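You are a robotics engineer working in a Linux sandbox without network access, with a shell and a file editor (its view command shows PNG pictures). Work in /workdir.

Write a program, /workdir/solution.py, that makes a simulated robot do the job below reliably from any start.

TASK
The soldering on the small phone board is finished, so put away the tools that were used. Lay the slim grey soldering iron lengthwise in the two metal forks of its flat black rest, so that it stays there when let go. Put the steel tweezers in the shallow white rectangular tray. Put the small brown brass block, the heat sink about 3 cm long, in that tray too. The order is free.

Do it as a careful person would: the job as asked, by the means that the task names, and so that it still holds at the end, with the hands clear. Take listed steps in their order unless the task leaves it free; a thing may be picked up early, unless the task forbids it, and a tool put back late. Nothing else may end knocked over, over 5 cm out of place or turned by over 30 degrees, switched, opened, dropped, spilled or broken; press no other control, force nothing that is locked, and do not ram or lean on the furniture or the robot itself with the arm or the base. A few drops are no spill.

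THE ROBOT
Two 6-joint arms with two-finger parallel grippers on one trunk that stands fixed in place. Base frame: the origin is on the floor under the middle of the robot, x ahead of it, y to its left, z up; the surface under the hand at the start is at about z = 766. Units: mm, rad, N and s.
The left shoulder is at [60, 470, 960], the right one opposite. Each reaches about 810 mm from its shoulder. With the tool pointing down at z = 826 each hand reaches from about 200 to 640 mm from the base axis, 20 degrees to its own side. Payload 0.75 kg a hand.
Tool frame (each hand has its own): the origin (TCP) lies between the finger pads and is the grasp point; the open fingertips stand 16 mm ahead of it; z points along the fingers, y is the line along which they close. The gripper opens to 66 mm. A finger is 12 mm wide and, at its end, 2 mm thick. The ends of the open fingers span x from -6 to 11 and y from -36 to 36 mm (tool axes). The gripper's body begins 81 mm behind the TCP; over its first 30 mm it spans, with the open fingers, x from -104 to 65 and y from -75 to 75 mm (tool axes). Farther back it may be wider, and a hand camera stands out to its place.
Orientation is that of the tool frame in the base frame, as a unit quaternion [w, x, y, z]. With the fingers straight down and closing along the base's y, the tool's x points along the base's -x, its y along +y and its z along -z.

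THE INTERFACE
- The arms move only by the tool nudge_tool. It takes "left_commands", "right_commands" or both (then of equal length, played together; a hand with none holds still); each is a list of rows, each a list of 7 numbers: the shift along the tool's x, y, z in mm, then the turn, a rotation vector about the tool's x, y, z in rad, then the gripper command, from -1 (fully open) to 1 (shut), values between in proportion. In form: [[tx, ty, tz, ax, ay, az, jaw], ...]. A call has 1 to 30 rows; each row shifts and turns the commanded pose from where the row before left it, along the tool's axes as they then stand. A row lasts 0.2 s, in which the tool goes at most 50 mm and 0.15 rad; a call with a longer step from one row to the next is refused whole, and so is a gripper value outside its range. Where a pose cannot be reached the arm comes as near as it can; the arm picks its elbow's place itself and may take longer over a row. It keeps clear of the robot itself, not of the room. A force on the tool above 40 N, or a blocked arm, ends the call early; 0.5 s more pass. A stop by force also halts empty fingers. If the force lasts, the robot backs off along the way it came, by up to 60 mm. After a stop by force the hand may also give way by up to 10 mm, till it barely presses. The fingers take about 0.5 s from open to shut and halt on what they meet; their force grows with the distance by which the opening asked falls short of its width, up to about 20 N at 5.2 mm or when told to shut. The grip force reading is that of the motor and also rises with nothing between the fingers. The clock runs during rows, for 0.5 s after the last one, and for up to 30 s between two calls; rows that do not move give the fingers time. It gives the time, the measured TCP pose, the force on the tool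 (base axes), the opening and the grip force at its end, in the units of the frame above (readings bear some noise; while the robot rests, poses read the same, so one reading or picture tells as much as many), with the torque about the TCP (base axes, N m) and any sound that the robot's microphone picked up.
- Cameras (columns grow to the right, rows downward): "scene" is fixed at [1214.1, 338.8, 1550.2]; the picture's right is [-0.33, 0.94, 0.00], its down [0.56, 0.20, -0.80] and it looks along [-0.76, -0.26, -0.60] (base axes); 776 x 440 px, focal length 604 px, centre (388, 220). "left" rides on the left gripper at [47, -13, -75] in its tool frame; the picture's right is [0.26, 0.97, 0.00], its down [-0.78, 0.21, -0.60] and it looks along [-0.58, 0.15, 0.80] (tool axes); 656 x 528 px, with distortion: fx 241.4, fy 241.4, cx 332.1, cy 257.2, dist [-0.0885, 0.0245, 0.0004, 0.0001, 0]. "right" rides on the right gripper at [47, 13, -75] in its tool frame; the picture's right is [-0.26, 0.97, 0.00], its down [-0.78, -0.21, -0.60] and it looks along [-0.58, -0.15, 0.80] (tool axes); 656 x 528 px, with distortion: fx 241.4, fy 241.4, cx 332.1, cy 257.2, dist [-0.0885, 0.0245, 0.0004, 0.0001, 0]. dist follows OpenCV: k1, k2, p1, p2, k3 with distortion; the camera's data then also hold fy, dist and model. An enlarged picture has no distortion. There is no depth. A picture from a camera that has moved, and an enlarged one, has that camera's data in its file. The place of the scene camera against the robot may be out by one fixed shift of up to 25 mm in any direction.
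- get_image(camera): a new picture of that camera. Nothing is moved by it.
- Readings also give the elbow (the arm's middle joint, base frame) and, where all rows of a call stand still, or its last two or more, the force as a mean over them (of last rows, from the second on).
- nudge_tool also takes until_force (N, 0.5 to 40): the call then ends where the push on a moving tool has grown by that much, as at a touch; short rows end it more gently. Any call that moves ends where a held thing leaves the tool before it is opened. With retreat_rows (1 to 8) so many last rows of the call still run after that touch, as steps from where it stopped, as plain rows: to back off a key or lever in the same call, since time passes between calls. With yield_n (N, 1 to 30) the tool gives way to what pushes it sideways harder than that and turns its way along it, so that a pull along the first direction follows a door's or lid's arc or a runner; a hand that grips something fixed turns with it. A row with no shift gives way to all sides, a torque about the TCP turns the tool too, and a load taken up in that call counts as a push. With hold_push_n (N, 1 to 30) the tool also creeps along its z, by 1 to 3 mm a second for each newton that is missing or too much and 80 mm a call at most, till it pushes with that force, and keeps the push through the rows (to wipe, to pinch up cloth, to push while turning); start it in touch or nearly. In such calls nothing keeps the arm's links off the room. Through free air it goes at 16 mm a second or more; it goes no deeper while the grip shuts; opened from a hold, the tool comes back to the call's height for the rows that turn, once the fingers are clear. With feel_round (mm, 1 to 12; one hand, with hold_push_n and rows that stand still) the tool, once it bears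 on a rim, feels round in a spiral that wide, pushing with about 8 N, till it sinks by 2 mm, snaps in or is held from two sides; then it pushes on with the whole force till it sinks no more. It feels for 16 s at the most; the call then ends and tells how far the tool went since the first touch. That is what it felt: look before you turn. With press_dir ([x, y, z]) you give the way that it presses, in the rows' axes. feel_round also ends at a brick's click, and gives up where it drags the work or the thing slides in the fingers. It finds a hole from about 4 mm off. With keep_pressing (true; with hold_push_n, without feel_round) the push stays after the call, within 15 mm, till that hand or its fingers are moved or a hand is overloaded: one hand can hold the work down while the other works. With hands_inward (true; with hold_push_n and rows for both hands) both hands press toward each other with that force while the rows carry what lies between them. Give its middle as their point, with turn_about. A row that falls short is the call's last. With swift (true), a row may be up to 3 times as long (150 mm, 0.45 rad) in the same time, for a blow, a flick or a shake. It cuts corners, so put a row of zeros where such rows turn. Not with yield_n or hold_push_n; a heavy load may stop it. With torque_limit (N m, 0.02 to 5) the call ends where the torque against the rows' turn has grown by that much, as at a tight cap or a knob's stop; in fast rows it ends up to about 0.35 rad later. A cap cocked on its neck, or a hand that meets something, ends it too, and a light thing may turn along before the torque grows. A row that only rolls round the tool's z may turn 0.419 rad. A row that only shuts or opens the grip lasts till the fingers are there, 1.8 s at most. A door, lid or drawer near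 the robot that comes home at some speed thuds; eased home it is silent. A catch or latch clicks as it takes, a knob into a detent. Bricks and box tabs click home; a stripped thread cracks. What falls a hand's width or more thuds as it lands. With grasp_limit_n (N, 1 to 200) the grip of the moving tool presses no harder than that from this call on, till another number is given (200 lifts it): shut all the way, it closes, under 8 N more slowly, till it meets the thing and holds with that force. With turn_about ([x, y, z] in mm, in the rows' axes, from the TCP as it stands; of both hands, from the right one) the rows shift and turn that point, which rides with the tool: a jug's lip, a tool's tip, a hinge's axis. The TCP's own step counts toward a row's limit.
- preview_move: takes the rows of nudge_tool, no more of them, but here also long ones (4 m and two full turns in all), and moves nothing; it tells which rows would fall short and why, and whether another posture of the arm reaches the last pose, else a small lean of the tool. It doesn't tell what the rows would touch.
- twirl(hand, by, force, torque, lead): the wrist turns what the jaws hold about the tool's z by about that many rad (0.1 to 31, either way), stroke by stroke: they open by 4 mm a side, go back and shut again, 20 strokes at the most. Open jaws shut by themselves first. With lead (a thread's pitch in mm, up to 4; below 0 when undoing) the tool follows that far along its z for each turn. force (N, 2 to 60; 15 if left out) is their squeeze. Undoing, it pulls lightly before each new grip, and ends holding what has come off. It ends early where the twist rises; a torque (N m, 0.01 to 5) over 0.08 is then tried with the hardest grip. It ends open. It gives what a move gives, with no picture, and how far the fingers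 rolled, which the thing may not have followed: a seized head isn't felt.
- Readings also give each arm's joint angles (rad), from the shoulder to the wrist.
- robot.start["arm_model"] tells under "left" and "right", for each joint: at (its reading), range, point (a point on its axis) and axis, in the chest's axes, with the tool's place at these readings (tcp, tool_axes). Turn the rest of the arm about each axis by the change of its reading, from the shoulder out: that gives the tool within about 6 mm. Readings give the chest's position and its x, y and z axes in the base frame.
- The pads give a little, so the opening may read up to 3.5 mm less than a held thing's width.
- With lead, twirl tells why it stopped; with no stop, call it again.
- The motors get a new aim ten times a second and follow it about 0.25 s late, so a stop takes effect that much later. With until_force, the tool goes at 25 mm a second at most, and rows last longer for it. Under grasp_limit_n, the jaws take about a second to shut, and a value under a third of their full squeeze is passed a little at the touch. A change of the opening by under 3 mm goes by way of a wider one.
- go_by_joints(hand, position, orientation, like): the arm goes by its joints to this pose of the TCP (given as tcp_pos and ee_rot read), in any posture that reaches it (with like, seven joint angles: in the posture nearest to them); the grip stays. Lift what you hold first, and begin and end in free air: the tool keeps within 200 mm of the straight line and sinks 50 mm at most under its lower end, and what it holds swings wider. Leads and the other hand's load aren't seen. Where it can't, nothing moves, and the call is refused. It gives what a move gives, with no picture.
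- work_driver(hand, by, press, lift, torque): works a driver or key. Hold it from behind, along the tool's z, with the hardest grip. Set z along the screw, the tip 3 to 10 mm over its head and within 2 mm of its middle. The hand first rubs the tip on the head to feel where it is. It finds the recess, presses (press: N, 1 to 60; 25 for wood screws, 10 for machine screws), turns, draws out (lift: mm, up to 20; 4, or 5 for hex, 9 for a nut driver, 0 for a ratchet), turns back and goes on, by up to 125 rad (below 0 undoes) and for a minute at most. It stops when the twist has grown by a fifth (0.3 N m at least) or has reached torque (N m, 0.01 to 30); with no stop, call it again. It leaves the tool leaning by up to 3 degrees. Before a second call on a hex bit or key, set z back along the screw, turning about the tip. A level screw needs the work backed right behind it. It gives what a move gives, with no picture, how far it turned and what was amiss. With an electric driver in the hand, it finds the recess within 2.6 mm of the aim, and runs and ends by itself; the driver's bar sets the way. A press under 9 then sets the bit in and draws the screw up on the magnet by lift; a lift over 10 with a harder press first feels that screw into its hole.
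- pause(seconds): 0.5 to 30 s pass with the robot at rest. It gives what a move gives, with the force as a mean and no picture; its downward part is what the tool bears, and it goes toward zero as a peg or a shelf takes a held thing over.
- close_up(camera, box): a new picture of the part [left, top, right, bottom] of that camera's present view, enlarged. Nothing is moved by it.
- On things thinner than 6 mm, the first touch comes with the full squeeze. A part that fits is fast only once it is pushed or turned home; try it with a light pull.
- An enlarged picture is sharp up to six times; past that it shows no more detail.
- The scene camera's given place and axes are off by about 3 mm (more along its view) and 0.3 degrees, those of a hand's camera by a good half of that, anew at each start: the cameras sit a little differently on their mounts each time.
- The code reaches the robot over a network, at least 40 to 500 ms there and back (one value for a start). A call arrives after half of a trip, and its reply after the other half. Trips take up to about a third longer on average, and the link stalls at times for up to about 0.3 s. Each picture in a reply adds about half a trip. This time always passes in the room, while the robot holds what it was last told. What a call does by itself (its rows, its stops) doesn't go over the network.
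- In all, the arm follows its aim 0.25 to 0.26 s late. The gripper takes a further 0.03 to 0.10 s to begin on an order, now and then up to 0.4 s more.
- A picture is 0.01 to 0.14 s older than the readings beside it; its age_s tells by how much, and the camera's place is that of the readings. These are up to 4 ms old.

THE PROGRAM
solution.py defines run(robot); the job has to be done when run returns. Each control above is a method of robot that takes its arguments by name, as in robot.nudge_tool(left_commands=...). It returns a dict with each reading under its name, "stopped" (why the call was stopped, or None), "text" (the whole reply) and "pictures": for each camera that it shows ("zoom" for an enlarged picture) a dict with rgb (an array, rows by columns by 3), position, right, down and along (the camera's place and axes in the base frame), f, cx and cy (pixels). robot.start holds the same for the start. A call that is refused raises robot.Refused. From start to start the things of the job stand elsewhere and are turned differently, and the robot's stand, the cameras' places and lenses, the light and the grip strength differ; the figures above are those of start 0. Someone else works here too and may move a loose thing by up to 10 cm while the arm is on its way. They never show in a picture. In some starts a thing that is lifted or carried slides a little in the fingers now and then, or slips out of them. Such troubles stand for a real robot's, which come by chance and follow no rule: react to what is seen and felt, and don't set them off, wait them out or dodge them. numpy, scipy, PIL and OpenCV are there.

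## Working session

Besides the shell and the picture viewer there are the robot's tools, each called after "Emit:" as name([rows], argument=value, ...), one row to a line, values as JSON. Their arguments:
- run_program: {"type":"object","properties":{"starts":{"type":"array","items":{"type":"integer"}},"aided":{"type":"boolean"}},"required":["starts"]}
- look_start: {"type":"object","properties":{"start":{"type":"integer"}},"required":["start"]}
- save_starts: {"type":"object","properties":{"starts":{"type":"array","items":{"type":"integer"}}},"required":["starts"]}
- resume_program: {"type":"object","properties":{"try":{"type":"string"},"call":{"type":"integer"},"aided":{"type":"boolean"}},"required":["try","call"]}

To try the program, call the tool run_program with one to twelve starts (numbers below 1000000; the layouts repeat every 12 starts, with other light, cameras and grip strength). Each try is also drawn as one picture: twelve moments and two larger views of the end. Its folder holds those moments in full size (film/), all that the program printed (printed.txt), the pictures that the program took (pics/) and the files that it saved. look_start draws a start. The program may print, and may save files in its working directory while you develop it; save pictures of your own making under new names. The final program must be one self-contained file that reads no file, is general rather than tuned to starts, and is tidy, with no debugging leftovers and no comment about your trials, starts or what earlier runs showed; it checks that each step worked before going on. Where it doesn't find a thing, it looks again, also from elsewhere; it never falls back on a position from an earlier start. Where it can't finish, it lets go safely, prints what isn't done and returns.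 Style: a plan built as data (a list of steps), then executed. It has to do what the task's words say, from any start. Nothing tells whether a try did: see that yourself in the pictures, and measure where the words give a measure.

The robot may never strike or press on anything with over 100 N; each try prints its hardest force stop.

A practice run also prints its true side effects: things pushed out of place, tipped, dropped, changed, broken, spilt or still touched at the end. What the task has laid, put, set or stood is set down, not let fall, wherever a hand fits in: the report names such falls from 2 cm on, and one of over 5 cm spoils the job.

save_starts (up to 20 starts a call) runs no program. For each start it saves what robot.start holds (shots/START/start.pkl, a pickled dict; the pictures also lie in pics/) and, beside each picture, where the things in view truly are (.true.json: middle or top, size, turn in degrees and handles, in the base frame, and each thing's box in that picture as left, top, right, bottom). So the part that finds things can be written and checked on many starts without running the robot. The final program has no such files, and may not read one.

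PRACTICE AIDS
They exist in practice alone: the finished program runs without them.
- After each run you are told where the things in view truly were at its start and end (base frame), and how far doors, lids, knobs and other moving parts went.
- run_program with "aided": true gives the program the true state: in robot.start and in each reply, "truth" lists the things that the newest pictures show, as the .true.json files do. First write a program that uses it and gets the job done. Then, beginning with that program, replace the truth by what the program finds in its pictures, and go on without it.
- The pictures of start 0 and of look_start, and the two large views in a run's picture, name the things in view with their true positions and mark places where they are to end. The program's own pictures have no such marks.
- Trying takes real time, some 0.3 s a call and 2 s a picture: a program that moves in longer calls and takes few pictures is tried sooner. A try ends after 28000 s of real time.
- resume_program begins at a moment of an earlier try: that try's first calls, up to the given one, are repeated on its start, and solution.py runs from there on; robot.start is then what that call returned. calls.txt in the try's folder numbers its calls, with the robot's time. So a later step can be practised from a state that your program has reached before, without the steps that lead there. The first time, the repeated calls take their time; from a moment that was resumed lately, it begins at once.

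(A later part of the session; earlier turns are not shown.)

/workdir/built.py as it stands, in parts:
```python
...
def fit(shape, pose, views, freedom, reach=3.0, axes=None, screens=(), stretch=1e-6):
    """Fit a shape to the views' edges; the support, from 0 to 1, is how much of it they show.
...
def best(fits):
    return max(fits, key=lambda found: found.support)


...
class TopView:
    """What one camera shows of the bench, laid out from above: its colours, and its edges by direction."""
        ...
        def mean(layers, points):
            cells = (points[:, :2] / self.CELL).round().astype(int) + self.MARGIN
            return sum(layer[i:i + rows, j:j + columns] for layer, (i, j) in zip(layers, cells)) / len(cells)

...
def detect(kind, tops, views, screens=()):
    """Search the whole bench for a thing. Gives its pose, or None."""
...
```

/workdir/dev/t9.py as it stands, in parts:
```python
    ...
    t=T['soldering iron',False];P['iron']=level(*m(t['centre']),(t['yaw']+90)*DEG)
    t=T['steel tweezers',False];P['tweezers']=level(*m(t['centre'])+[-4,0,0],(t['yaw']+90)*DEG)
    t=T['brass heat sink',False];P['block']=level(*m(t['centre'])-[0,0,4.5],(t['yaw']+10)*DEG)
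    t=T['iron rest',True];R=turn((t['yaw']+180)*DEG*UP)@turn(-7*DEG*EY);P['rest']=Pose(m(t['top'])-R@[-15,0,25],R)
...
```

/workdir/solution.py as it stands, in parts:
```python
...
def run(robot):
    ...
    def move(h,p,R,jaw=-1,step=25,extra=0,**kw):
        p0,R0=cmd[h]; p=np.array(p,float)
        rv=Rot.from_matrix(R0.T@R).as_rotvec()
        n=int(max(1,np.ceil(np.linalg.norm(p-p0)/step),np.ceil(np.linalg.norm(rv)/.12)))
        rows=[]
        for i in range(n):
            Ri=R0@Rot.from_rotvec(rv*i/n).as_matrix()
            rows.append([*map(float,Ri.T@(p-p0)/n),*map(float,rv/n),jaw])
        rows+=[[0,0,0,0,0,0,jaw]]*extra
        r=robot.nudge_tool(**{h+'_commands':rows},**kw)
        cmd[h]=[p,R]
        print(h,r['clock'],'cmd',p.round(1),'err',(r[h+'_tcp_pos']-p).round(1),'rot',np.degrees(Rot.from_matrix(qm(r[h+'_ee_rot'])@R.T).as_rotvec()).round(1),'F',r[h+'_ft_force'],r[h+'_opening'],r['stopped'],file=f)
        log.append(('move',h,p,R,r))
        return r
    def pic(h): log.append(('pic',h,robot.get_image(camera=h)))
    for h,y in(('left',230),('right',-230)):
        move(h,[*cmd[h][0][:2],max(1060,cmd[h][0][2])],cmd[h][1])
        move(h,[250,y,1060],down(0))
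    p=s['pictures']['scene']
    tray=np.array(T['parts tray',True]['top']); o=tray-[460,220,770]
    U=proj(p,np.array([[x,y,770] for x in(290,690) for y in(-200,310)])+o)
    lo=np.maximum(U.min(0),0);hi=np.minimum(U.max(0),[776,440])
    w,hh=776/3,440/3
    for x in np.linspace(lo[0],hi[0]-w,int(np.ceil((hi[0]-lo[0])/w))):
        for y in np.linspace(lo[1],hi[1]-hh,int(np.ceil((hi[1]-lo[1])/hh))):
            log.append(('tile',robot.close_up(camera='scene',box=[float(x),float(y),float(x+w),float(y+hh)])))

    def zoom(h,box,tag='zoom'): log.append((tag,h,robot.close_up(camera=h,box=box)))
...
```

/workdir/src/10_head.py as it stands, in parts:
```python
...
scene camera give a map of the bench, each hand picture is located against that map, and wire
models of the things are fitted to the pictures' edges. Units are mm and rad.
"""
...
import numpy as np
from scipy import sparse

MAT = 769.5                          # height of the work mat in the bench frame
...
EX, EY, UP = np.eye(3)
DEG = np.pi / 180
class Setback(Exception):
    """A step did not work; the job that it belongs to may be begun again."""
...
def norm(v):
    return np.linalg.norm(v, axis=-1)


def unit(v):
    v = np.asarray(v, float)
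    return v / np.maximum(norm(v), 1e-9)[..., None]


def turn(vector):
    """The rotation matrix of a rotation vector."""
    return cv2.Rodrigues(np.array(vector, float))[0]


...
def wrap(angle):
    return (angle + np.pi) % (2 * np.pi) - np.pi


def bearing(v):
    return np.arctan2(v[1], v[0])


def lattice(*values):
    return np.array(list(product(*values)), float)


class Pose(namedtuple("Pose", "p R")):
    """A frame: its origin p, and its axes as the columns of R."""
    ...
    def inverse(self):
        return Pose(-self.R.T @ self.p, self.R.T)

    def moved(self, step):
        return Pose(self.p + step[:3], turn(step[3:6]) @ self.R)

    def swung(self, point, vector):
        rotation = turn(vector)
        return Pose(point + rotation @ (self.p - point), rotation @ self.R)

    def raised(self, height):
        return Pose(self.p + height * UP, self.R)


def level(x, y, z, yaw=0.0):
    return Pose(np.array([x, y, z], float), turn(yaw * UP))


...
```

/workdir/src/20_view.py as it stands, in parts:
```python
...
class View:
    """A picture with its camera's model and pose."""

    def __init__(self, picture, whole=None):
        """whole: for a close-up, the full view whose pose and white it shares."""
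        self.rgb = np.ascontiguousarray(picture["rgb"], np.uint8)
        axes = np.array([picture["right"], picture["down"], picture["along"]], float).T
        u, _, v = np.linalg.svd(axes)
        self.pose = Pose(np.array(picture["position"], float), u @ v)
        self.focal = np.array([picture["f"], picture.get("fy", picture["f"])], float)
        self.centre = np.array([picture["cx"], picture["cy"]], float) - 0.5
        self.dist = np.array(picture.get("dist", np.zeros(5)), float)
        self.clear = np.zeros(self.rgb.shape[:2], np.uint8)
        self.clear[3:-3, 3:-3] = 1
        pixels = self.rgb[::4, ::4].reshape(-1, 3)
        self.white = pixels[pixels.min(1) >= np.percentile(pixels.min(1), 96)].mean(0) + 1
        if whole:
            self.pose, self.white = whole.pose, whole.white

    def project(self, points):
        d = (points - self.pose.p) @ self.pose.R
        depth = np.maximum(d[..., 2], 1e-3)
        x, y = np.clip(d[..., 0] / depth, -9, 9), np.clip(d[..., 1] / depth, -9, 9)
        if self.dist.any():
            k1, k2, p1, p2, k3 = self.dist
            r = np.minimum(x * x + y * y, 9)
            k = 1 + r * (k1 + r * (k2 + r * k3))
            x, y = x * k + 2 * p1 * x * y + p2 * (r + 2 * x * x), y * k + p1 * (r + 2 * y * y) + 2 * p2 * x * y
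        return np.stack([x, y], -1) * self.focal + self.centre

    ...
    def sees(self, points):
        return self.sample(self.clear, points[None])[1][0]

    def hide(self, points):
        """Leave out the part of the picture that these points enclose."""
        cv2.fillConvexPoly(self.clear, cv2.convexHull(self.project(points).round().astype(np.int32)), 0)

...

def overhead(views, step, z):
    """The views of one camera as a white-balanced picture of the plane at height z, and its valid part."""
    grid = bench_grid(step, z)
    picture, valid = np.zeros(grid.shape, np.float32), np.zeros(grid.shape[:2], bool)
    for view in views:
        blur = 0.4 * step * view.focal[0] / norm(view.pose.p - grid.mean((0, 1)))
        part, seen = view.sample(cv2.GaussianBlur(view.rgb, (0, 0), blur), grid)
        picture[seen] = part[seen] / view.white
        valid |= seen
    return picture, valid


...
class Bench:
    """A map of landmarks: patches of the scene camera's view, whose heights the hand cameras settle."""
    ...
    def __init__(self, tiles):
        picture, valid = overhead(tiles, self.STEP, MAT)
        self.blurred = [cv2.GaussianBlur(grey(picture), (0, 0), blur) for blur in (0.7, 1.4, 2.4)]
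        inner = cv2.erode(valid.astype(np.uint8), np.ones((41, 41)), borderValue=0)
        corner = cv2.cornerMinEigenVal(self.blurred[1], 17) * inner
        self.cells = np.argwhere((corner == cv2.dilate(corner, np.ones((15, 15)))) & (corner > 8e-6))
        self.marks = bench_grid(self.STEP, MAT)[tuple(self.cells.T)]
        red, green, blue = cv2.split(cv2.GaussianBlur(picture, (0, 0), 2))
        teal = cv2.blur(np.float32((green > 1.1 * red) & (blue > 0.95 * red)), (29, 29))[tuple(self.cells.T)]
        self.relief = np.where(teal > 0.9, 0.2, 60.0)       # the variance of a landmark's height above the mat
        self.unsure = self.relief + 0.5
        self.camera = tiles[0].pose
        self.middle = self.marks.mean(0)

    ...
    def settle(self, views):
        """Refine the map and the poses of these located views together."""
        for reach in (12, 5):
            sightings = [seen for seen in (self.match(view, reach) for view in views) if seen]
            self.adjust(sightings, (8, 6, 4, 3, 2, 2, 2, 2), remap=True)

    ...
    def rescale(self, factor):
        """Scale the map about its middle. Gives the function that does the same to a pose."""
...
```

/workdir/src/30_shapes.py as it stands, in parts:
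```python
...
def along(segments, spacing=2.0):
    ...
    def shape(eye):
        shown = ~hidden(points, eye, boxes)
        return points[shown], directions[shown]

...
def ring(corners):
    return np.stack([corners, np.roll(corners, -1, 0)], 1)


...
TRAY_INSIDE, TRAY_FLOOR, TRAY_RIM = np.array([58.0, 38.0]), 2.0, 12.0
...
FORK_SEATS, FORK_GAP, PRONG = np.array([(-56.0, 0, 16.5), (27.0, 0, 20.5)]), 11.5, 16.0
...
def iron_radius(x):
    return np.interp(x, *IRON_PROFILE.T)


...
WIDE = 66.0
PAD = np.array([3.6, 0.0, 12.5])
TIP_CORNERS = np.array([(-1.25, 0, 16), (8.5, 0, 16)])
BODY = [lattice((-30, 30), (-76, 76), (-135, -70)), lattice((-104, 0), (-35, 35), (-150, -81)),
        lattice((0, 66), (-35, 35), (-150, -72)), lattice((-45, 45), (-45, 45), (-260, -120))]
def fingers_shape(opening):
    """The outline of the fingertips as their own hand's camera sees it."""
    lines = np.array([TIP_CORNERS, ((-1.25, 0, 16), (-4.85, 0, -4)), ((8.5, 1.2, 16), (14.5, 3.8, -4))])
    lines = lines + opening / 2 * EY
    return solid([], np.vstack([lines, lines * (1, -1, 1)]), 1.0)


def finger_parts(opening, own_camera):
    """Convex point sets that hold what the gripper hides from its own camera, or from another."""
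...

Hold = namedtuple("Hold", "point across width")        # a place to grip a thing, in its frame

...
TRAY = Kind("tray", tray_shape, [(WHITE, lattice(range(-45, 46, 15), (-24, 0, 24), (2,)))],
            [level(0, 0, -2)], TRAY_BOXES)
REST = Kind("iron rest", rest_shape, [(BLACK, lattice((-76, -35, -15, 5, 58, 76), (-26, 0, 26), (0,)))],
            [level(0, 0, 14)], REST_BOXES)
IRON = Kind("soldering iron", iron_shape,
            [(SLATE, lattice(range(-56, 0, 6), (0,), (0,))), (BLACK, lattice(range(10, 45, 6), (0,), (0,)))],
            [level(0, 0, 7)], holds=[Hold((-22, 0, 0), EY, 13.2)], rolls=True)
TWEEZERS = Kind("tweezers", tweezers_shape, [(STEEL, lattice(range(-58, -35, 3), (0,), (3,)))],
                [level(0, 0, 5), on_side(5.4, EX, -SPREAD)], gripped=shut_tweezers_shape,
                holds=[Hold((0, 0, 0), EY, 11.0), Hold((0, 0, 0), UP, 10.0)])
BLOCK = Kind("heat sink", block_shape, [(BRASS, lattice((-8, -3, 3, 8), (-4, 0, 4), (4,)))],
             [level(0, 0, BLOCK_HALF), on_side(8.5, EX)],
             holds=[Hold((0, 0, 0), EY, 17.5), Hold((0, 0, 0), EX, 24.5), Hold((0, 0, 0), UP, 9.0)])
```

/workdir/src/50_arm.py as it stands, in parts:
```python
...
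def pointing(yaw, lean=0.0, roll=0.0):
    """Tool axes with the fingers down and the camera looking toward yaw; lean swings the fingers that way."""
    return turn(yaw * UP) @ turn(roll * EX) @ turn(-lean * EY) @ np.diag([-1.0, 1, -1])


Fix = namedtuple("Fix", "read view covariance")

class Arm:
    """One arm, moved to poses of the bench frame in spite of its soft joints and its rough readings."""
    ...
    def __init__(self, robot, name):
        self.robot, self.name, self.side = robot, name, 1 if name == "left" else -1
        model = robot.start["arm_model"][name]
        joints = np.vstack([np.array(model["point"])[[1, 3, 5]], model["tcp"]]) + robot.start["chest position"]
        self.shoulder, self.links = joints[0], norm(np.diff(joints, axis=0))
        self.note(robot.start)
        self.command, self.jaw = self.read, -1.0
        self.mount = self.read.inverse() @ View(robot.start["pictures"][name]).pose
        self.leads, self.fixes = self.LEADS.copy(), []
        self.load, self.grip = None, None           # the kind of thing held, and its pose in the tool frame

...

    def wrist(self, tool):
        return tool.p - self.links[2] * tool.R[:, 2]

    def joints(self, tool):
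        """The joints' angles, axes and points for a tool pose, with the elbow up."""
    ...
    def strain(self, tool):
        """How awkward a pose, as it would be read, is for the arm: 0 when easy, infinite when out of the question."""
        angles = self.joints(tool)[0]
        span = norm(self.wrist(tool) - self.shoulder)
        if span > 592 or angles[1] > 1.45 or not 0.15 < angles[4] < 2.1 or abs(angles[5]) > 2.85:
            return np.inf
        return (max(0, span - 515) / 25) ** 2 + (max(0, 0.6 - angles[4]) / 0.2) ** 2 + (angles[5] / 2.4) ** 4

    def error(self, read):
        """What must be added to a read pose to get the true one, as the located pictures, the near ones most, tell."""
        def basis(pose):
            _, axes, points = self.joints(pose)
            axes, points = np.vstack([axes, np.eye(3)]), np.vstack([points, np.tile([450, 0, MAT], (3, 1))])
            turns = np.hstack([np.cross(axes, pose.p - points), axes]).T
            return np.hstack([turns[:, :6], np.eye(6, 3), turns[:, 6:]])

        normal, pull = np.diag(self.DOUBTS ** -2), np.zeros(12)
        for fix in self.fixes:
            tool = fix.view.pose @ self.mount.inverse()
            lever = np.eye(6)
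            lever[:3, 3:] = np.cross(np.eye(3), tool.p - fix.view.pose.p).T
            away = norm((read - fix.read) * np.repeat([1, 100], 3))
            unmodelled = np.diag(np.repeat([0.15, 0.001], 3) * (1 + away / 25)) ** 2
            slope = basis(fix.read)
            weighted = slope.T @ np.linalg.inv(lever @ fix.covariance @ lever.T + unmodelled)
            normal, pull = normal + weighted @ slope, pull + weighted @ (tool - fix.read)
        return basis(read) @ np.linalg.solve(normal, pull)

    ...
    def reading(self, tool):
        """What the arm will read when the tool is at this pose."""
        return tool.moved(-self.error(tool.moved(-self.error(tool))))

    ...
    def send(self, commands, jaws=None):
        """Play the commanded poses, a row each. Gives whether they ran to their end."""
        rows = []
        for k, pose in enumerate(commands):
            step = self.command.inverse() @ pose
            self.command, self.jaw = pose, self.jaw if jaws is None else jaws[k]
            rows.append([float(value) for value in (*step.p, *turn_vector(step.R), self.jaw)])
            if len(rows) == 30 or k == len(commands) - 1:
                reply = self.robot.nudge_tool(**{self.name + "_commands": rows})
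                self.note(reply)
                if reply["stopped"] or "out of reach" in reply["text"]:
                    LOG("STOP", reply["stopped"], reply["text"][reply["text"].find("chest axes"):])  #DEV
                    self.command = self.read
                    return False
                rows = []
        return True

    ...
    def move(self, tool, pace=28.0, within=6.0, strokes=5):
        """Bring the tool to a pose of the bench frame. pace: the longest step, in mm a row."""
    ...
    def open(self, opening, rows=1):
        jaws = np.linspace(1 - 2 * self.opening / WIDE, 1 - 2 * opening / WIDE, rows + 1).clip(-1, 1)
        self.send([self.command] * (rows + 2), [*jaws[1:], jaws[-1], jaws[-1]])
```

```bash
cd /workdir && python3 - <<'E'
s=open('/workdir/src/20_view.py').read()
s=s.replace('''    def __init__(self, picture, whole=None):
        """whole: for a close-up, the full view whose pose and white it shares."""
        self.rgb = np.ascontiguousarray(picture["rgb"], np.uint8)
        axes = np.array([picture["right"], picture["down"], picture["along"]], float).T
        u, _, v = np.linalg.svd(axes)
        self.pose = Pose(np.array(picture["position"], float), u @ v)
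''','''    def __init__(self, picture):
        self.develop(picture)
        u, _, v = np.linalg.svd(np.array([picture["right"], picture["down"], picture["along"]], float).T)
        self.pose = Pose(np.array(picture["position"], float), u @ v)
        pixels = self.rgb[::4, ::4].reshape(-1, 3)
        self.white = pixels[pixels.min(1) >= np.percentile(pixels.min(1), 96)].mean(0) + 1

    def develop(self, picture):
        self.rgb = np.ascontiguousarray(picture["rgb"], np.uint8)
''')
a=s.index("        pixels = self.rgb[::4, ::4].reshape(-1, 3)",s.index("def develop"));b=s.index("\n    def project")
s=s[:a]+s[b:]
s=s.replace('''def overhead(''','''class CloseUp(View):
    """An enlarged part of a view, whose pose and white it shares."""

    pose = property(lambda self: self.whole.pose)

    def __init__(self, picture, whole):
        self.develop(picture)
        self.whole, self.white = whole, whole.white


def overhead(''')
s=s.replace("self.camera = tiles[0].pose","self.scene = tiles[0].whole").replace("self.camera","self.scene.pose")
open('/workdir/src/20_view.py','w').write(s)
s=open('/workdir/src/50_arm.py').read()
s=s.replace('"read view covariance"','"read camera covariance"').replace("fix.view.pose","fix.camera").replace("angles[1] > 1.45","angles[1] > 1.39")
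open('/workdir/src/50_arm.py','w').write(s)
s=open('/workdir/src/30_shapes.py').read()
s=s.replace('''Hold = namedtuple("Hold", "point across width")        # a place to grip a thing, in its frame''','''# A place to grip a thing, in its frame; the fingertips go down by depth past the point.
Hold = namedtuple("Hold", "point across width depth cost")''')
s=s.replace("holds=[Hold((-22, 0, 0), EY, 13.2)], rolls=True)","rolls=True,\n            holds=[Hold((x, 0, 0), EY, 13.2, 5.0, abs(x + 22) / 10) for x in (-32, -22, -10, 10)])")
s=s.replace("holds=[Hold((0, 0, 0), EY, 11.0), Hold((0, 0, 0), UP, 10.0)])","holds=[Hold((x, 0, 0), across, 11.0, 3.0, abs(x) / 15) for x in (-10, 0, 9) for across in (EY, UP)])")
s=s.replace("holds=[Hold((0, 0, 0), EY, 17.5), Hold((0, 0, 0), EX, 24.5), Hold((0, 0, 0), UP, 9.0)])","holds=[Hold((0, 0, 0), across, width, 3.0, 0.0) for across, width in ((EY, 17.5), (EX, 24.5), (UP, 9.0))])")
open('/workdir/src/30_shapes.py','w').write(s)
E
cat > src/55_plan.py <<'E'
# ---------------------------------------------------------------- where to grip, and where to set down

Grasp = namedtuple("Grasp", "arm hold tool")           # tool: the tool's pose in the thing's frame
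OPEN_BY, RELEASE_BY = 15.0, 8.0                        # how much wider than the thing the fingers come and go


def finger_points(opening):
    points = np.array([(x, opening / 2 + y, z) for z in (16, 12, 7, 0, -10, -22) for y in (0, 3.3 - 0.13 * z)
                       for x in np.linspace(-4.1 + 0.18 * z, 13.3 - 0.3 * z, 5)])
    return np.vstack([points, points * (1, -1, 1)])


def distance(points, kind, pose):
    """How near the points come to a thing; below 0 where they are inside one of its boxes."""
    points = pose.inverse()(points)[:, None]
    if not kind.boxes:
        return norm(points - kind.points[::9]).min() - 1.5
    low, high = np.transpose(kind.boxes, (1, 0, 2))
    return np.maximum(low - points, points - high).max(-1).min()


def posture(arm, tool):
    """The cost of a tool pose: for the arm's strain, for leaning, and for bringing the gripper's body low."""
    headroom = tool(np.vstack(BODY))[:, 2].min() - MAT
    if headroom < 24:
        return np.inf
    lean = np.arccos(np.clip(-tool.R[2, 2], -1, 1))
    return arm.strain(tool.moved(-arm.offset)) + (lean / 0.3) ** 2 + (max(0, 55 - headroom) / 15) ** 2


def ways_to_grip(kind, pose):
    """Tool poses that put the pads on a thing, each with its cost and its hold."""
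    leans = np.arange(-20, 26 if kind.rolls else 46, 5) * DEG
    skews = np.array([0, -7, 7, -14, 14]) * DEG
    for hold, side, lean, skew in product(kind.holds, (1, -1), leans, skews):
        across, point = side * pose.R @ hold.across, pose(hold.point)
        if abs(across[2]) < 0.6:
            yaw = bearing(across) - np.pi / 2 + (0 if kind.rolls else skew)
            axes = pointing(yaw, lean)
            tool = Pose(point - axes @ PAD, axes)
            tool = tool.raised(point[2] - hold.depth - tool(TIP_CORNERS)[:, 2].min())
            if kind.rolls:
                tool = tool.swung(point, skew * pose.R[:, 0]).raised(6 * abs(skew))
            yield hold.cost + abs(skew) * (6 if kind.rolls else 20), hold, tool


def seat_in_forks():
    """The iron's pose in the rest's frame: its barrel in the low fork, the waist of its grip in the high one."""
    waist, length = 28.0, FORK_SEATS[1, 0] - FORK_SEATS[0, 0]
    low, high = FORK_SEATS + np.outer(iron_radius([waist - length, waist]), UP)
    axes = turn(-np.arcsin(unit(high - low)[2]) * EY)
    return Pose(high - waist * axes[:, 0], axes)


def berths_in_forks(pose, outline, others):
    """Poses in the rest's frame for the iron, each with its cost."""
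    return [(0.0, seat_in_forks() @ Pose(0 * UP, turn(roll * DEG * EX))) for roll in range(-40, 41, 4)]


def lies_in_forks(kind, pose):
    """Whether the iron, at this pose in the rest's frame, lies on the seats of both forks."""
    if abs(pose.R[0, 0]) < 0.95:
        return False
    spots = (FORK_SEATS[:, 0] - pose.p[0]) / pose.R[0, 0]
    off = pose(np.outer(spots, EX)) - FORK_SEATS - np.outer(iron_radius(spots), UP)
    return spots.min() < -20 and spots.max() > 10 and (abs(off) < (1, FORK_GAP - 3, 4)).all()


def berths_in_tray(pose, outline, others):
    """Poses in the tray's frame for a thing that now has this one, each with a cost for the lack of room round it."""
    up = np.eye(3)[abs(pose.R[2]).argmax()]
    up = pose.R @ up * np.sign(pose.R[2] @ up)
    flat = turn(unit(np.cross(up, UP)) * np.arccos(min(up[2], 1))) @ pose.R
    outline = outline @ flat.T
    height = TRAY_FLOOR - outline[:, 2].min()
    outline = outline[outline[:, 2] + height < TRAY_RIM + 3, :2].astype(np.float32)
    outline = along(ring(cv2.convexHull(outline)[:, 0]), 3.0)[0]
    taken = KDTree(np.vstack([others[:, :2], (999, 999)]))
    berths = []
    for yaw in wrap(np.arange(0, 2 * np.pi, 3 / norm(outline).max())):
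        points = outline @ turn(yaw * UP)[:2, :2].T
        low, high = -TRAY_INSIDE - points.min(0), TRAY_INSIDE - points.max(0)
        if (low < high).all():
            spots = lattice(np.linspace(low[0], high[0], 25), np.linspace(low[1], high[1], 15))
            room = np.minimum(np.minimum(spots - low, high - spots).min(1),
                              taken.query(spots[:, None] + points)[0].min(1) - 1.5)
            if room.max() > 0:
                berths.append((30 / (1 + room.max()) + 0.4 * abs(yaw),
                               level(*spots[room.argmax()], height, yaw) @ Pose(0 * UP, flat)))
    return berths


def lies_in_tray(kind, pose):
    """Whether a thing, at this pose in the tray's frame, lies on the floor within the walls."""
    points = pose(kind.points)
    return (abs(points[:, :2]) < TRAY_INSIDE + 2).all() and pose.p[2] < TRAY_RIM - 1


E
cat > src/60_work.py <<'E'
# ---------------------------------------------------------------- looking

class Eyes:
    """Takes the pictures and keeps track of where the things are."""

    STATIONS = {"left": ((380, 140, 950, 0), (500, 130, 940, 15)), "right": ((360, -70, 950, 0), (440, -70, 940, 15))}
    SEEN = 0.4                                          # the least support with which a thing counts as seen

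    def __init__(self, robot, arms):
        self.robot, self.arms = robot, arms
        self.scene = View(robot.start["pictures"]["scene"])
        self.bench, self.views, self.tops, self.places = None, [], [], {}

    def close_up(self, camera, whole, box):
        return CloseUp(self.robot.close_up(camera=camera, box=[float(v) for v in box])["pictures"]["zoom"], whole)

    def scene_part(self, corner, zoom):
        size = np.array(self.scene.rgb.shape[1::-1])
        corner = np.clip(corner, 0, size - size / zoom)
        view = self.close_up("scene", self.scene, [*corner, *(corner + size / zoom)])
        for arm in self.arms:
            tool = arm.tool
            for part in finger_parts(arm.opening, False):
                view.hide(tool(part))
        return view

    def scene_tiles(self):
        size = np.array(self.scene.rgb.shape[1::-1])
        corners = self.scene.project(lattice((280, 720), (-230, 340), (MAT,))).clip(0, size)
        spans = zip(corners.min(0), corners.max(0), size / 3)
        return [self.scene_part(corner, 3) for corner in
                lattice(*(np.linspace(a, b - tile, int((b - a - 5) / (tile - 4)) + 1) for a, b, tile in spans))]

    def scene_around(self, points):
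        size, at = np.array(self.scene.rgb.shape[1::-1]), self.scene.project(points)
        zoom = np.clip((size / (np.ptp(at, axis=0) + 24)).min(), 1, 5)
        return self.scene_part((at.min(0) + at.max(0) - size / zoom) / 2, zoom)

    def hand_views(self, arm, enlarged=False):
        """What a hand's camera shows, posed by the arm's readings, with the fingers left out."""
        tool = arm.tool
        views = [View(self.robot.get_image(camera=arm.name)["pictures"][arm.name])]
        views[0].pose = tool @ arm.mount
        if enlarged:
            height, width = views[0].rgb.shape[:2]
            views.append(self.close_up(arm.name, views[0], [width / 4, 0, width * 3 / 4, height / 2]))
        return views

    @staticmethod
    def mask(arm, views):
        for view, part in product(views, finger_parts(arm.opening, True)):
            view.hide((view.pose @ arm.mount.inverse())(part))

    def locate(self, arm, view):
        """Locate a hand's view on the map, and let the arm learn from it."""
        covariance = self.bench.locate(view, 7)
        if covariance is None:
            covariance = self.bench.locate(view, 25)
        LOG("  locate", arm.name, arm.read.p, None if covariance is None else ((view.pose @ arm.mount.inverse() - arm.tool) * [1, 1, 1, 57, 57, 57], np.sqrt(np.diag(covariance))[:3]), quiet=1)  #DEV
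        if covariance is not None:
            arm.fixes.append(Fix(arm.read, view.pose, covariance))
        view.pose = arm.tool @ arm.mount

    def survey(self, shift=0.0):
        """Picture the whole bench: with the scene camera while the arms are out of its way, then from both hands."""
        for arm in self.arms:
            arm.park()
        tiles, shots = self.scene_tiles(), []
        for arm in self.arms:
            for x, y, z, lean in self.STATIONS[arm.name]:
                arm.move(Pose(np.array([x - abs(shift) / 2, y + arm.side * shift, z]), pointing(0, lean * DEG)))
                shots.append((arm, arm.read, self.hand_views(arm, enlarged=True)))
            arm.park()
        if self.bench is None:
            for arm in self.arms:
                arm.calibrate([view for owner, _, views in shots if owner is arm for view in views])
        for arm, _, views in shots:
            self.mask(arm, views)
        self.views = tiles + [view for *_, views in shots for view in views]
        if self.bench is None:
            self.draw_map(tiles, [views[0] for *_, views in shots])
        for arm, read, (view, _) in shots:
            covariance = self.bench.locate(view, 7)
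            LOG("  survey", arm.name, read.p, None if covariance is None else ((view.pose @ arm.mount.inverse() - read) * [1, 1, 1, 57, 57, 57], np.sqrt(np.diag(covariance))[:3]), quiet=1)  #DEV
            if covariance is not None:
                arm.fixes.append(Fix(read, view.pose, covariance))
                arm.offset = arm.error(read)
        self.tops = [TopView(tiles)] + [TopView(views) for *_, views in shots]
        SAVE("survey", (self.views, len(tiles)))  #DEV

    def draw_map(self, tiles, views):
        """Make the bench map from the scene camera's tiles and the hands' views, to the scale of the tray."""
        bench = Bench(tiles)
        located = [view for view in views if bench.locate(view, 35) is not None]
        if len(located) < 2:
            raise Setback("the hands' pictures do not match the scene camera's")
        bench.settle(located)
        for view in set(views) - set(located):
            bench.locate(view, 50)
        tray = detect(TRAY, [TopView([view]) for view in located], self.views)
        if tray:
            size = fit(TRAY.shape, tray, self.views, (9, 9, 6, 0.1, 0.1, 0.1), 1.5, stretch=0.015).scale
            LOG("scale", size)  #DEV
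            scaled = bench.rescale(1 / size)
            for view in views:
                view.pose = scaled(view.pose)
        self.bench = bench

    def screens(self, kind):
        return [(other, pose) for other, pose in self.places.items() if other.boxes and other is not kind]

    def find(self, kind):
        """Find a thing in the last survey, or else in new ones from other places."""
        for shift in (None, 0, 70, 140):
            if shift is not None:
                self.survey(shift)
            pose = self.tops and detect(kind, self.tops, self.views, self.screens(kind))
            if pose:
                self.places[kind] = pose
                SHOW("find " + kind.name, [v for v in self.views if v.sees(pose.p[None])[0]][::2], kind.shape, pose)  #DEV
                return
        raise Setback(f"the {kind.name} is nowhere to be seen")

    def lose(self, kind, why):
        """Forget where a thing was, and the survey that showed it there. Gives the setback to raise."""
        self.places.pop(kind, None)
        self.tops = []
        return Setback(f"the {kind.name} {why}")

    def look(self, arm, *kinds):
        """A view from the hand, and one from the scene camera of the hand's load and of these things."""
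        views = self.hand_views(arm)
        self.mask(arm, views)
        self.locate(arm, views[0])
        points = [self.places[kind](kind.points) for kind in kinds]
        if arm.load:
            points.append((arm.tool @ arm.grip)(arm.load.points))
        return views + [self.scene_around(np.vstack(points))]

    def confirm(self, kind, views, doubt=1.0):
        """See that a thing is still about where it was, and measure its place anew."""
        freedom = np.array([2, 2, 1, 1e-3 if kind.rolls else 0.01, 0.01, 2 / kind.radius]) * doubt
        found = best(fit(kind.shape, self.places[kind], views, freedom, reach * doubt, screens=self.screens(kind))
                     for reach in (1.2, 2.5))
        LOG("confirm", kind.name, round(found.support, 2), (found.pose - self.places[kind]) * [1, 1, 1, 57, 57, 57], found.pose.p)  #DEV
        SHOW("confirm %s %.2f" % (kind.name, found.support), views, kind.shape, found.pose)  #DEV
        if found.support < self.SEEN:
            raise self.lose(kind, "is not where it was")
        self.places[kind] = found.pose
        return found.pose

    def inspect(self, arm, views):
        """See that the hand still has its load, and measure how it sits in the fingers."""
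        tool, kind = arm.tool, arm.load
        freedom = (5, 0.7, 4, 0.01, 0.15, 3 / kind.radius)
        slips = [np.array([x, 0, z, 0, pitch, 0]) for x, z, pitch in
                 ((0, 0, 0), (-6, 0, 0), (6, 0, 0), (0, 4, 0), (0, 0, -0.15), (0, 0, 0.15))]
        fits = [fit(kind.gripped, tool @ arm.grip.moved(slip), views, freedom, 2.5, tool.R, self.screens(kind))
                for slip in slips]
        found = best(fits) if best(fits).support > fits[0].support + 0.02 else fits[0]
        LOG("inspect", kind.name, [round(f.support, 2) for f in fits], (tool.inverse() @ found.pose - arm.grip) * [1, 1, 1, 57, 57, 57], found.pose.p, "opening", arm.opening)  #DEV
        SHOW("inspect %s %.2f" % (kind.name, found.support), views, kind.gripped, found.pose)  #DEV
        if found.support < 0.3:
            raise self.lose(kind, "is not in the fingers")
        arm.grip = tool.inverse() @ found.pose


# ---------------------------------------------------------------- the steps of a job

# A job: the thing, its home, the berths that it may take there, the test that it lies well,
# and how high above the mat it is carried.
Job = namedtuple("Job", "thing home berths lies_well height")


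class Worker:
    def __init__(self, robot):
        self.arms = [Arm(robot, "left"), Arm(robot, "right")]
        self.eyes = Eyes(robot, self.arms)
        self.places = self.eyes.places
        self.grasp = self.berth = None

    def berths(self, job, pose, outline):
        home = self.places[job.home].inverse()
        others = [(home @ place)(kind.points) for kind, place in self.places.items()
                  if kind.holds and kind is not job.thing]
        return job.berths(home @ pose, outline, np.vstack(others + [np.zeros((0, 3))]))

    def best_berth(self, job, berths, arm, grip):
        costs = [cost + posture(arm, self.places[job.home] @ berth @ grip.inverse()) for cost, berth in berths]
        return (min(costs), berths[np.argmin(costs)][1]) if berths else (np.inf, None)

    def done(self, job):
        return job.lies_well(job.thing, self.places[job.home].inverse() @ self.places[job.thing])

    def find(self, job):
        for kind in (job.home, job.thing):
            if kind not in self.places:
                self.eyes.find(kind)

    def choose_grasp(self, job):
        """Take the hand and the grip that are easiest both where the thing lies and where it is to go."""
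        pose, options = self.places[job.thing], []
        others = [item for item in self.places.items() if item[0] is not job.thing]
        for (cost, hold, tool), arm in product(ways_to_grip(job.thing, pose), self.arms):
            cost += posture(arm, tool)
            if cost < np.inf:
                fingers = tool(finger_points(hold.width + OPEN_BY)) + 2 * UP
                room = min(distance(fingers, kind, place) for kind, place in others)
                options.append((cost + 0.3 * max(0, 6 - room) ** 2, Grasp(arm, hold, pose.inverse() @ tool)))
        berths = sorted(self.berths(job, pose, job.thing.points), key=lambda berth: berth[0])[:24]
        least, self.grasp = np.inf, None
        for cost, grasp in sorted(options, key=lambda option: option[0]):
            if cost < least:
                cost += self.best_berth(job, berths, grasp.arm, grasp.tool.inverse())[0]
            if cost < least:
                least, self.grasp = cost, grasp
        if self.grasp is None:
            raise self.eyes.lose(job.thing, f"cannot be brought to the {job.home.name}")
        LOG("grasp", self.grasp.arm.name, self.grasp.hold, least, POSE(self.grasp.arm, pose @ self.grasp.tool))  #DEV

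    def approach(self, job):
        """Bring the open fingers down round the thing, by stages, looking again at each."""
        arm, hold, tool = self.grasp
        arm.travel((self.places[job.thing] @ tool).raised(70))
        arm.open(hold.width + OPEN_BY)
        for height, pace, within in ((40, 15, 3.0), (17, 8, 0.8), (4, 5, 0.8)):
            arm.move((self.places[job.thing] @ tool).raised(height), pace, within)
            self.eyes.confirm(job.thing, self.eyes.look(arm, job.thing))
        arm.move(self.places[job.thing] @ tool, 3, 0.7, strokes=3)

    def take(self, job):
        arm, hold, _ = self.grasp
        LOG("at grasp", arm.tool - self.places[job.thing] @ self.grasp.tool)  #DEV
        grip = arm.tool.inverse() @ self.places[job.thing]
        arm.open(0, rows=8)
        LOG("closed", arm.opening)  #DEV
        arm.load, arm.grip = job.thing, Pose(grip.p - grip(hold.point) * EY, grip.R)
        arm.move(arm.tool.raised(14), 4, 3.0)
        self.eyes.inspect(arm, self.eyes.look(arm))

    def carry(self, job):
        arm, hold, _ = self.grasp
        fingers = arm.grip.inverse()(finger_points(hold.width + RELEASE_BY))
        berths = self.berths(job, arm.tool @ arm.grip, np.vstack([job.thing.points, fingers]))
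        cost, self.berth = self.best_berth(job, berths, arm, arm.grip)
        if cost == np.inf:
            raise Setback(f"there is no room for the {job.thing.name}")
        LOG("berth", cost, self.berth.p, bearing(self.berth.R[:, 0]) / DEG, POSE(arm, self.places[job.home] @ self.berth @ arm.grip.inverse()))  #DEV
        for pose in (arm.tool @ arm.grip, self.places[job.home] @ self.berth):
            arm.move(pose.raised(MAT + job.height - pose.p[2]) @ arm.grip.inverse(), 16, 3.0)

    def set_down(self, job):
        """Lower the thing into its berth by stages, looking before each at its home and at how it is held."""
        arm = self.grasp.arm
        for height, pace, strokes in ((20 if job.thing.rolls else 14, 6, 5), (4, 4, 3), (0, 3, 2)):
            views = self.eyes.look(arm, job.home)
            self.eyes.inspect(arm, views)
            goal = self.eyes.confirm(job.home, views) @ self.berth
            arm.move(goal.raised(height) @ arm.grip.inverse(), pace, 0.8, strokes)
        LOG("at berth", arm.tool @ arm.grip - goal)  #DEV

    def let_go(self, job):
        arm, hold, _ = self.grasp
        self.places[job.thing], arm.load, self.eyes.tops = arm.tool @ arm.grip, None, []
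        arm.open(hold.width + RELEASE_BY, rows=8)
        arm.move(arm.tool.raised(40), 7, 5.0)

    def check(self, job):
        views = self.eyes.look(self.grasp.arm, job.home, job.thing)
        self.eyes.confirm(job.home, views)
        self.eyes.confirm(job.thing, views, doubt=2.0)
        LOG("check", self.done(job), (self.places[job.home].inverse() @ self.places[job.thing] - self.berth) * [1, 1, 1, 57, 57, 57])  #DEV
        if not self.done(job):
            raise Setback(f"the {job.thing.name} does not lie well")
        self.grasp.arm.park()


JOBS = [Job(IRON, REST, berths_in_forks, lies_in_forks, 74),
        Job(TWEEZERS, TRAY, berths_in_tray, lies_in_tray, 30),
        Job(BLOCK, TRAY, berths_in_tray, lies_in_tray, 38)]
STEPS = [Worker.find, Worker.choose_grasp, Worker.approach, Worker.take, Worker.carry, Worker.set_down,
         Worker.let_go, Worker.check]


def run(robot):
    worker = Worker(robot)
    for job in JOBS:
        worker.find(job)
    for job in JOBS:
        try:
            for step in STEPS:
                LOG("STEP", step.__name__, job.thing.name, quiet=1)  #DEV
                step(worker, job)
        except Setback as why:
            print(why)
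            return
E
python3 - <<'E'
s=open('/workdir/src/50_arm.py').read()
s=s.replace("self.leads, self.fixes = self.LEADS.copy(), []","self.leads, self.fixes, self.offset = self.LEADS.copy(), [], np.zeros(6)")
s=s.replace('''    def wrist(self, tool):''','''    def calibrate(self, views):
        """Find how the camera sits to the fingertips, from pictures that it took of them."""
        whole = {view: view.pose for view in views if not isinstance(view, CloseUp)}
        for view in whole:
            view.pose = self.mount
        fingers = best(fit(fingers_shape(self.opening), level(x, y, 0), views, (2, 2, 2, 0.002, 0.002, 0.002), 2.0)
                       for x, y in lattice((-2, 0, 2), (-2, 0, 2)))
        LOG("mount", self.name, fingers.pose.p, fingers.support)  #DEV
        self.mount = fingers.pose.inverse() @ self.mount
        for view, pose in whole.items():
            view.pose = pose

    def wrist(self, tool):''')
s=s.rstrip('\n')+'''

    def travel(self, goal):
        """Take the empty hand to a pose, over all that stands on the mat."""
        tool = self.tool
        if tool.p[2] < MAT + 85:
            self.move(tool.raised(MAT + 95 - tool.p[2]), 20)
        self.move(goal.raised(max(0, MAT + 95 - goal.p[2])), 38)

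    def park(self):
        """Draw the empty hand back from the bench. A hand beside the mat goes straight up first."""
        tool, home = self.tool, Pose(np.array([250.0, 230 * self.side, 1060]), pointing(0))
        if norm(tool.p - home.p) > 30:
            if abs(tool.p[1]) > 150 and not self.fixes and tool.p[2] < home.p[2]:
                self.move(tool.raised(home.p[2] - tool.p[2]))
            self.travel(home)
        if self.opening < WIDE - 1:
            self.open(WIDE)


'''
open('/workdir/src/50_arm.py','w').write(s)
E
cat > dev/devtail.py <<'E'


# ======== development only
import pickle, time, traceback
np.set_printoptions(suppress=True, precision=2, linewidth=200)
_D = dict(f=None, ims=[], n=0, clock=0, calls=0, truth={}, t0=time.time())
def LOG(*a, quiet=0):
    if _D['f'] is None: _D['f'] = open('log.txt', 'w')
    def c(x):
        if isinstance(x, Pose): return f"{x.p}@{bearing(x.R[:,0])/DEG:.1f},{x.R[2,:2]/DEG}"
        if isinstance(x, (list, tuple)): return '(' + ' '.join(map(c, x)) + ')'
        if isinstance(x, (float, np.floating)): return f"{x:.3f}".rstrip('0')
        return str(x)
    print(f"{_D['calls']} {_D['clock']:.0f}s", *map(c, a), file=_D['f'], flush=True)
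def POSE(arm, t):
    r = arm.reading(t)
    return f"{t.p} yaw {bearing(t.R[:,1])/DEG-90:.0f} z {t.R[:,2]} span {norm(arm.wrist(r)-arm.shoulder):.0f} q {arm.joints(r)[0]}"
def _pack(v):
    return dict(rgb=cv2.imencode('.png', v.rgb)[1], clear=cv2.imencode('.png', v.clear)[1], pose=tuple(v.pose), focal=v.focal, centre=v.centre, dist=v.dist, white=v.white)
def SAVE(name, x):
    _D['n'] += 1
    pickle.dump(([_pack(v) for v in x[0]],) + tuple(x[1:]), open(f"{name}{_D['calls']:03d}.pkl", 'wb'))
def SHOW(text, views, shape, pose):
    row = []
    if not text.startswith('find'): SAVE(text.replace(' ', '_')[:14] + '_', (views, text, tuple(pose)))
    for view in views[:2]:
        u = view.project(pose(shape(pose.inverse()(view.pose.p))[0]))
        lo = np.maximum(u.min(0) - 40, 0); hi = np.minimum(u.max(0) + 40, view.rgb.shape[1::-1])
        if (hi - lo).min() < 20: lo, hi = np.zeros(2), np.array(view.rgb.shape[1::-1], float)
        k = ((400, 260) / (hi - lo)).min(); lo = (lo + hi) / 2 - np.array((200, 130)) / k
        im = cv2.warpAffine((255 * (view.rgb / 255.) ** .75).astype(np.uint8), np.array([[k, 0, -k * lo[0]], [0, k, -k * lo[1]]]), (400, 260))
        for a in ((u - lo) * k)[::2]: cv2.circle(im, tuple((a.clip(-1e4, 1e4) * 4).round().astype(int).tolist()), 3, (255, 0, 0), -1, cv2.LINE_AA, 2)
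        row.append(im)
    while len(row) < 2: row.append(np.zeros((260, 400, 3), np.uint8))
    im = np.hstack(row); cv2.putText(im, f"{_D['calls']} {text}", (4, 14), 0, .5, (255, 255, 0), 1)
    cv2.imwrite(f"show{len(_D['ims']):03d}_{_D['calls']}.jpg", im[..., ::-1]); _D['ims'].append(0)
class _Spy:
    def __init__(s, r): s.r = r; s.start = r.start; s.Refused = r.Refused
    def __getattr__(s, n):
        def f(**k):
            r = getattr(s.r, n)(**k); _D['calls'] += 1; _D['clock'] = r.get('clock', _D['clock'])
            for h in ('left', 'right'):
                if h + '_commands' in k and norm(np.array(r[h + '_ft_force'])) > 32: LOG('    force', r[h + '_ft_force'])
            for t in r.get('truth') or []:
                if t['name'] in ('soldering iron', 'iron rest', 'steel tweezers', 'parts tray', 'brass heat sink'):
                    key = t['name'], 'top' in t; v = [*t.get('centre', t.get('top')), t.get('yaw')]
                    if _D['truth'].get(key) != v: LOG('    TRUTH', t['name'], v); _D['truth'][key] = v
            return r
        return f
_run = run
def run(robot):
    try: _run(_Spy(robot))
    except Exception: LOG(traceback.format_exc()); raise
    finally: LOG('END real', time.time() - _D['t0'], 'cpu', time.process_time())
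E
cat > dev/build.py <<'E'
import glob,sys
s=''.join(open(f).read() for f in sorted(glob.glob('/workdir/src/*.py')))
if sys.argv[1:]==['final']: s=''.join(l for l in s.splitlines(True) if not l.rstrip().endswith('#DEV'))
else: s+=open('/workdir/dev/devtail.py').read()
compile(s,'solution.py','exec');open('/workdir/solution.py','w').write(s);print(len(s.splitlines()),'lines')
E
sed -i 's/^from scipy import sparse/from scipy import sparse\nfrom scipy.spatial import KDTree/' src/10_head.py
cat >> dev/S.py <<'E'
def LOG(*a,quiet=0):
    def c(x):
        if isinstance(x, Pose): return f"{x.p}@{bearing(x.R[:,0])/DEG:.1f},{x.R[2,:2]/DEG}"
        if isinstance(x, (list, tuple)): return '(' + ' '.join(map(c, x)) + ')'
        if isinstance(x, (float, np.floating)): return f"{x:.3f}".rstrip('0')
        return str(x)
    print(*map(c,a))
def unpack(d):
    v=View.__new__(View);v.__dict__.update(d);v.rgb=cv2.imdecode(d['rgb'],-1);v.clear=cv2.imdecode(d['clear'],-1);v.pose=Pose(*d['pose']);return v
def load(f):
    x=pickle.load(open(f,'rb'));return ([unpack(d) for d in x[0]],)+tuple(x[1:])
E
python3 dev/build.py
cat > dev/t17.py <<'E'
from S import *
for s in range(20):
    st=pickle.load(open(f'shots/{s}/start.pkl','rb'));print(s,st['left_tcp_pos'],st['right_tcp_pos'],[round(norm(np.array([*st[h+'_tcp_pos'][:2],1260])-[60,y,960])) for h,y in(('left',470),('right',-470))])
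for run in('004_start9','004_start7'):
    out,tiles,V=pickle.load(open(f'dev/{run}_O.pkl','rb'))
    Z=[[v.parent,v] for v in V if v.zoom];Z=[Z[0],Z[3],Z[-6],Z[-1]]
    t=time.time();tops=[TopView(tiles)]+[TopView(z) for z in Z];print(time.time()-t)
    for k,n in((TRAY,'tray'),(REST,'rest'),(IRON,'iron'),(TWEEZERS,'tweezers'),(BLOCK,'block')):
        t=time.time();p=detect(k,tops,tiles+sum(Z,[]));print(n,time.time()-t,p and p-out[n][0].pose)
E
python3 dev/t17.py
```

```text
1291 lines
0 [322.0, 148.5, 1052.2] [343.7, -83.1, 972.3] [512, 566]
1 [367.3, 200.6, 1007.8] [271.7, -101.6, 1065.3] [507, 520]
2 [396.5, 248.8, 1028.5] [335.6, -112.3, 1006.1] [502, 542]
3 [393.8, 139.8, 968.4] [335.4, -113.3, 1025.1] [557, 541]
4 [312.7, 166.2, 1061.7] [278.6, -79.1, 1051.9] [496, 539]
5 [477.0, 339.2, 977.8] [281.0, -70.3, 1037.6] [530, 546]
6 [359.4, 214.7, 1011.9] [344.4, -81.9, 1005.3] [495, 567]
7 [350.2, 229.2, 1046.4] [285.7, -47.7, 939.6] [482, 565]
8 [319.9, 152.5, 1015.1] [332.8, -121.2, 995.7] [508, 535]
9 [317.9, 156.7, 1048.6] [332.8, -121.4, 1040.2] [505, 535]
10 [364.7, 204.7, 1008.7] [277.8, -81.7, 1048.3] [503, 537]
11 [423.4, 345.4, 964.3] [351.0, -47.3, 1004.2] [487, 594]
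12 [316.2, 160.8, 1045.6] [274.6, -92.8, 1065.8] [501, 528]
13 [307.5, 177.3, 1070.6] [394.6, -137.2, 964.5] [487, 559]
14 [413.2, 292.7, 997.5] [340.3, -96.3, 1008.8] [496, 555]
15 [314.1, 164.4, 1063.2] [338.0, -104.9, 1021.8] [498, 548]
16 [389.5, 213.3, 1013.0] [272.6, -98.2, 1069.0] [514, 523]
17 [317.9, 155.4, 1046.3] [348.2, -62.2, 993.6] [505, 583]
18 [358.6, 216.0, 1031.4] [395.3, -135.3, 967.2] [494, 561]
19 [351.5, 227.3, 1018.9] [342.9, -87.5, 986.8] [484, 562]
2.321233034133911
detect tray (0.72 0.68 0.62 0.58 0.58 0.58 0.55 0.52 0.48 0.46) (0.67 0.66 0.54 0.47) (0.695 [453.03 236.68 768.82]@-90.4,[ 1.4  -1.09])
tray 9.244483709335327 [ 0.59 -1.15  1.27  0.02  0.09  3.14]
detect iron rest (0.59 0.53 0.5 0.47 0.45 0.44 0.44 0.41 0.39 0.39) (0.6 0.6 0.44 0.47) (0.6 [450.64 -45.49 786.96]@-29.8,[4.63 3.57])
rest 9.511290550231934 [-0.49 -0.56  8.4   0.    0.03  0.  ]
detect soldering iron (0.7 0.68 0.63 0.59 0.59 0.58 0.52 0.48 0.46 0.45) (0.75 0.75 0.75 0.75) (0.75 [351.86 -21.66 776.09]@64.9,[3.67 0.07])
iron 5.6616058349609375 [ 0.01 -0.01  0.1   0.    0.   -0.  ]
detect tweezers (0.8 0.79 0.77 0.77 0.77 0.76 0.76 0.76 0.75 0.75) (0.35 0.17 0.31 0.37 0.41 0.37 0.46 0.33 0.31 0.39 0.27 0.2 0.17 0.37 0.22 0.29 0.38 0.33 0.21 0.46 0.34 0.22 0.35 0.37 0.41 0.35 0.49 0.32 0.31 0.34 0.29 0.1 0.21 0.26 0.2 0.36 0.32 0.16 0.22 0.32) (0.487 [333.65 -58.84 769.99]@-113.2,[ 3.75 57.17])
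tweezers 12.219883680343628 [ -63.84 -223.07   -4.2    -0.48   -1.52   -0.17]
detect heat sink (0.88 0.81 0.76 0.71 0.68 0.68 0.67 0.66 0.65 0.65) (0.69 0.69 0.53 0.42) (0.696 [596.47 125.9  774.53]@-91.9,[-3.55  1.67])
block 2.4305739402770996 [ 0.27  0.02  4.8   0.04 -0.03 -0.01]
1.7124247550964355
detect tray (0.71 0.7 0.68 0.63 0.61 0.58 0.51 0.46 0.44 0.43) (0.6 0.46 0.61 0.35) (0.644 [445.41 223.13 768.44]@-90.2,[ 1.62 -1.17])
tray 8.26450228691101 [ 0.33 -1.27  0.83  0.03  0.1   3.14]
detect iron rest (0.73 0.62 0.58 0.56 0.5 0.5 0.48 0.47 0.47 0.46) (0.49 0.46 0.49 0.5 0.38 0.38 0.24 0.32 0.27 0.38 0.43 0.22 0.43 0.32 0.34 0.27 0.16 0.33 0.21 0.37 0.5 0.5 0.5 0.5 0.3 0.35 0.29 0.24 0.26 0.31 0.28 0.19 0.32 0.25 0.25 0.22 0.15 0.2 0.19 0.22) (0.499 [443.11 -60.13 784.14]@-30.1,[3.25 3.06])
rest 34.556169271469116 [-2.17 -0.16  5.81 -0.02  0.04 -0.01]
detect soldering iron (0.7 0.66 0.62 0.62 0.61 0.56 0.53 0.47 0.46 0.45) (0.62 0.62 0.62 0.62) (0.617 [345.96 -37.01 776.06]@65.2,[3.2  0.05])
iron 5.8996806144714355 [-0.1   0.16 -0.23 -0.    0.    0.  ]
detect tweezers (0.79 0.79 0.76 0.76 0.74 0.74 0.74 0.73 0.73 0.73) (0.4 0.24 0.43 0.3 0.29 0.31 0.28 0.25 0.15 0.42 0.32 0.29 0.4 0.29 0.28 0.27 0.27 0.22 0.15 0.39 0.4 0.23 0.41 0.29 0.3 0.31 0.29 0.4 0.15 0.34 0.2 0.39 0.35 0.28 0.21 0.19 0.28 0.18 0.15 0.36) (0.275 [390.89 165.02 771.45]@82.2,[ -6.86 -56.76])
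tweezers 13.032356023788452 None
detect heat sink (1. 0.86 0.85 0.68 0.66 0.64 0.63 0.62 0.61 0.61) (0.64 0.48 0.07 0.21) (0.643 [527.22 140.77 773.37]@-96.1,[0.69 0.97])
block 2.8434176445007324 [-0.17  0.28  4.11 -0.02 -0.01  0.  ]
```

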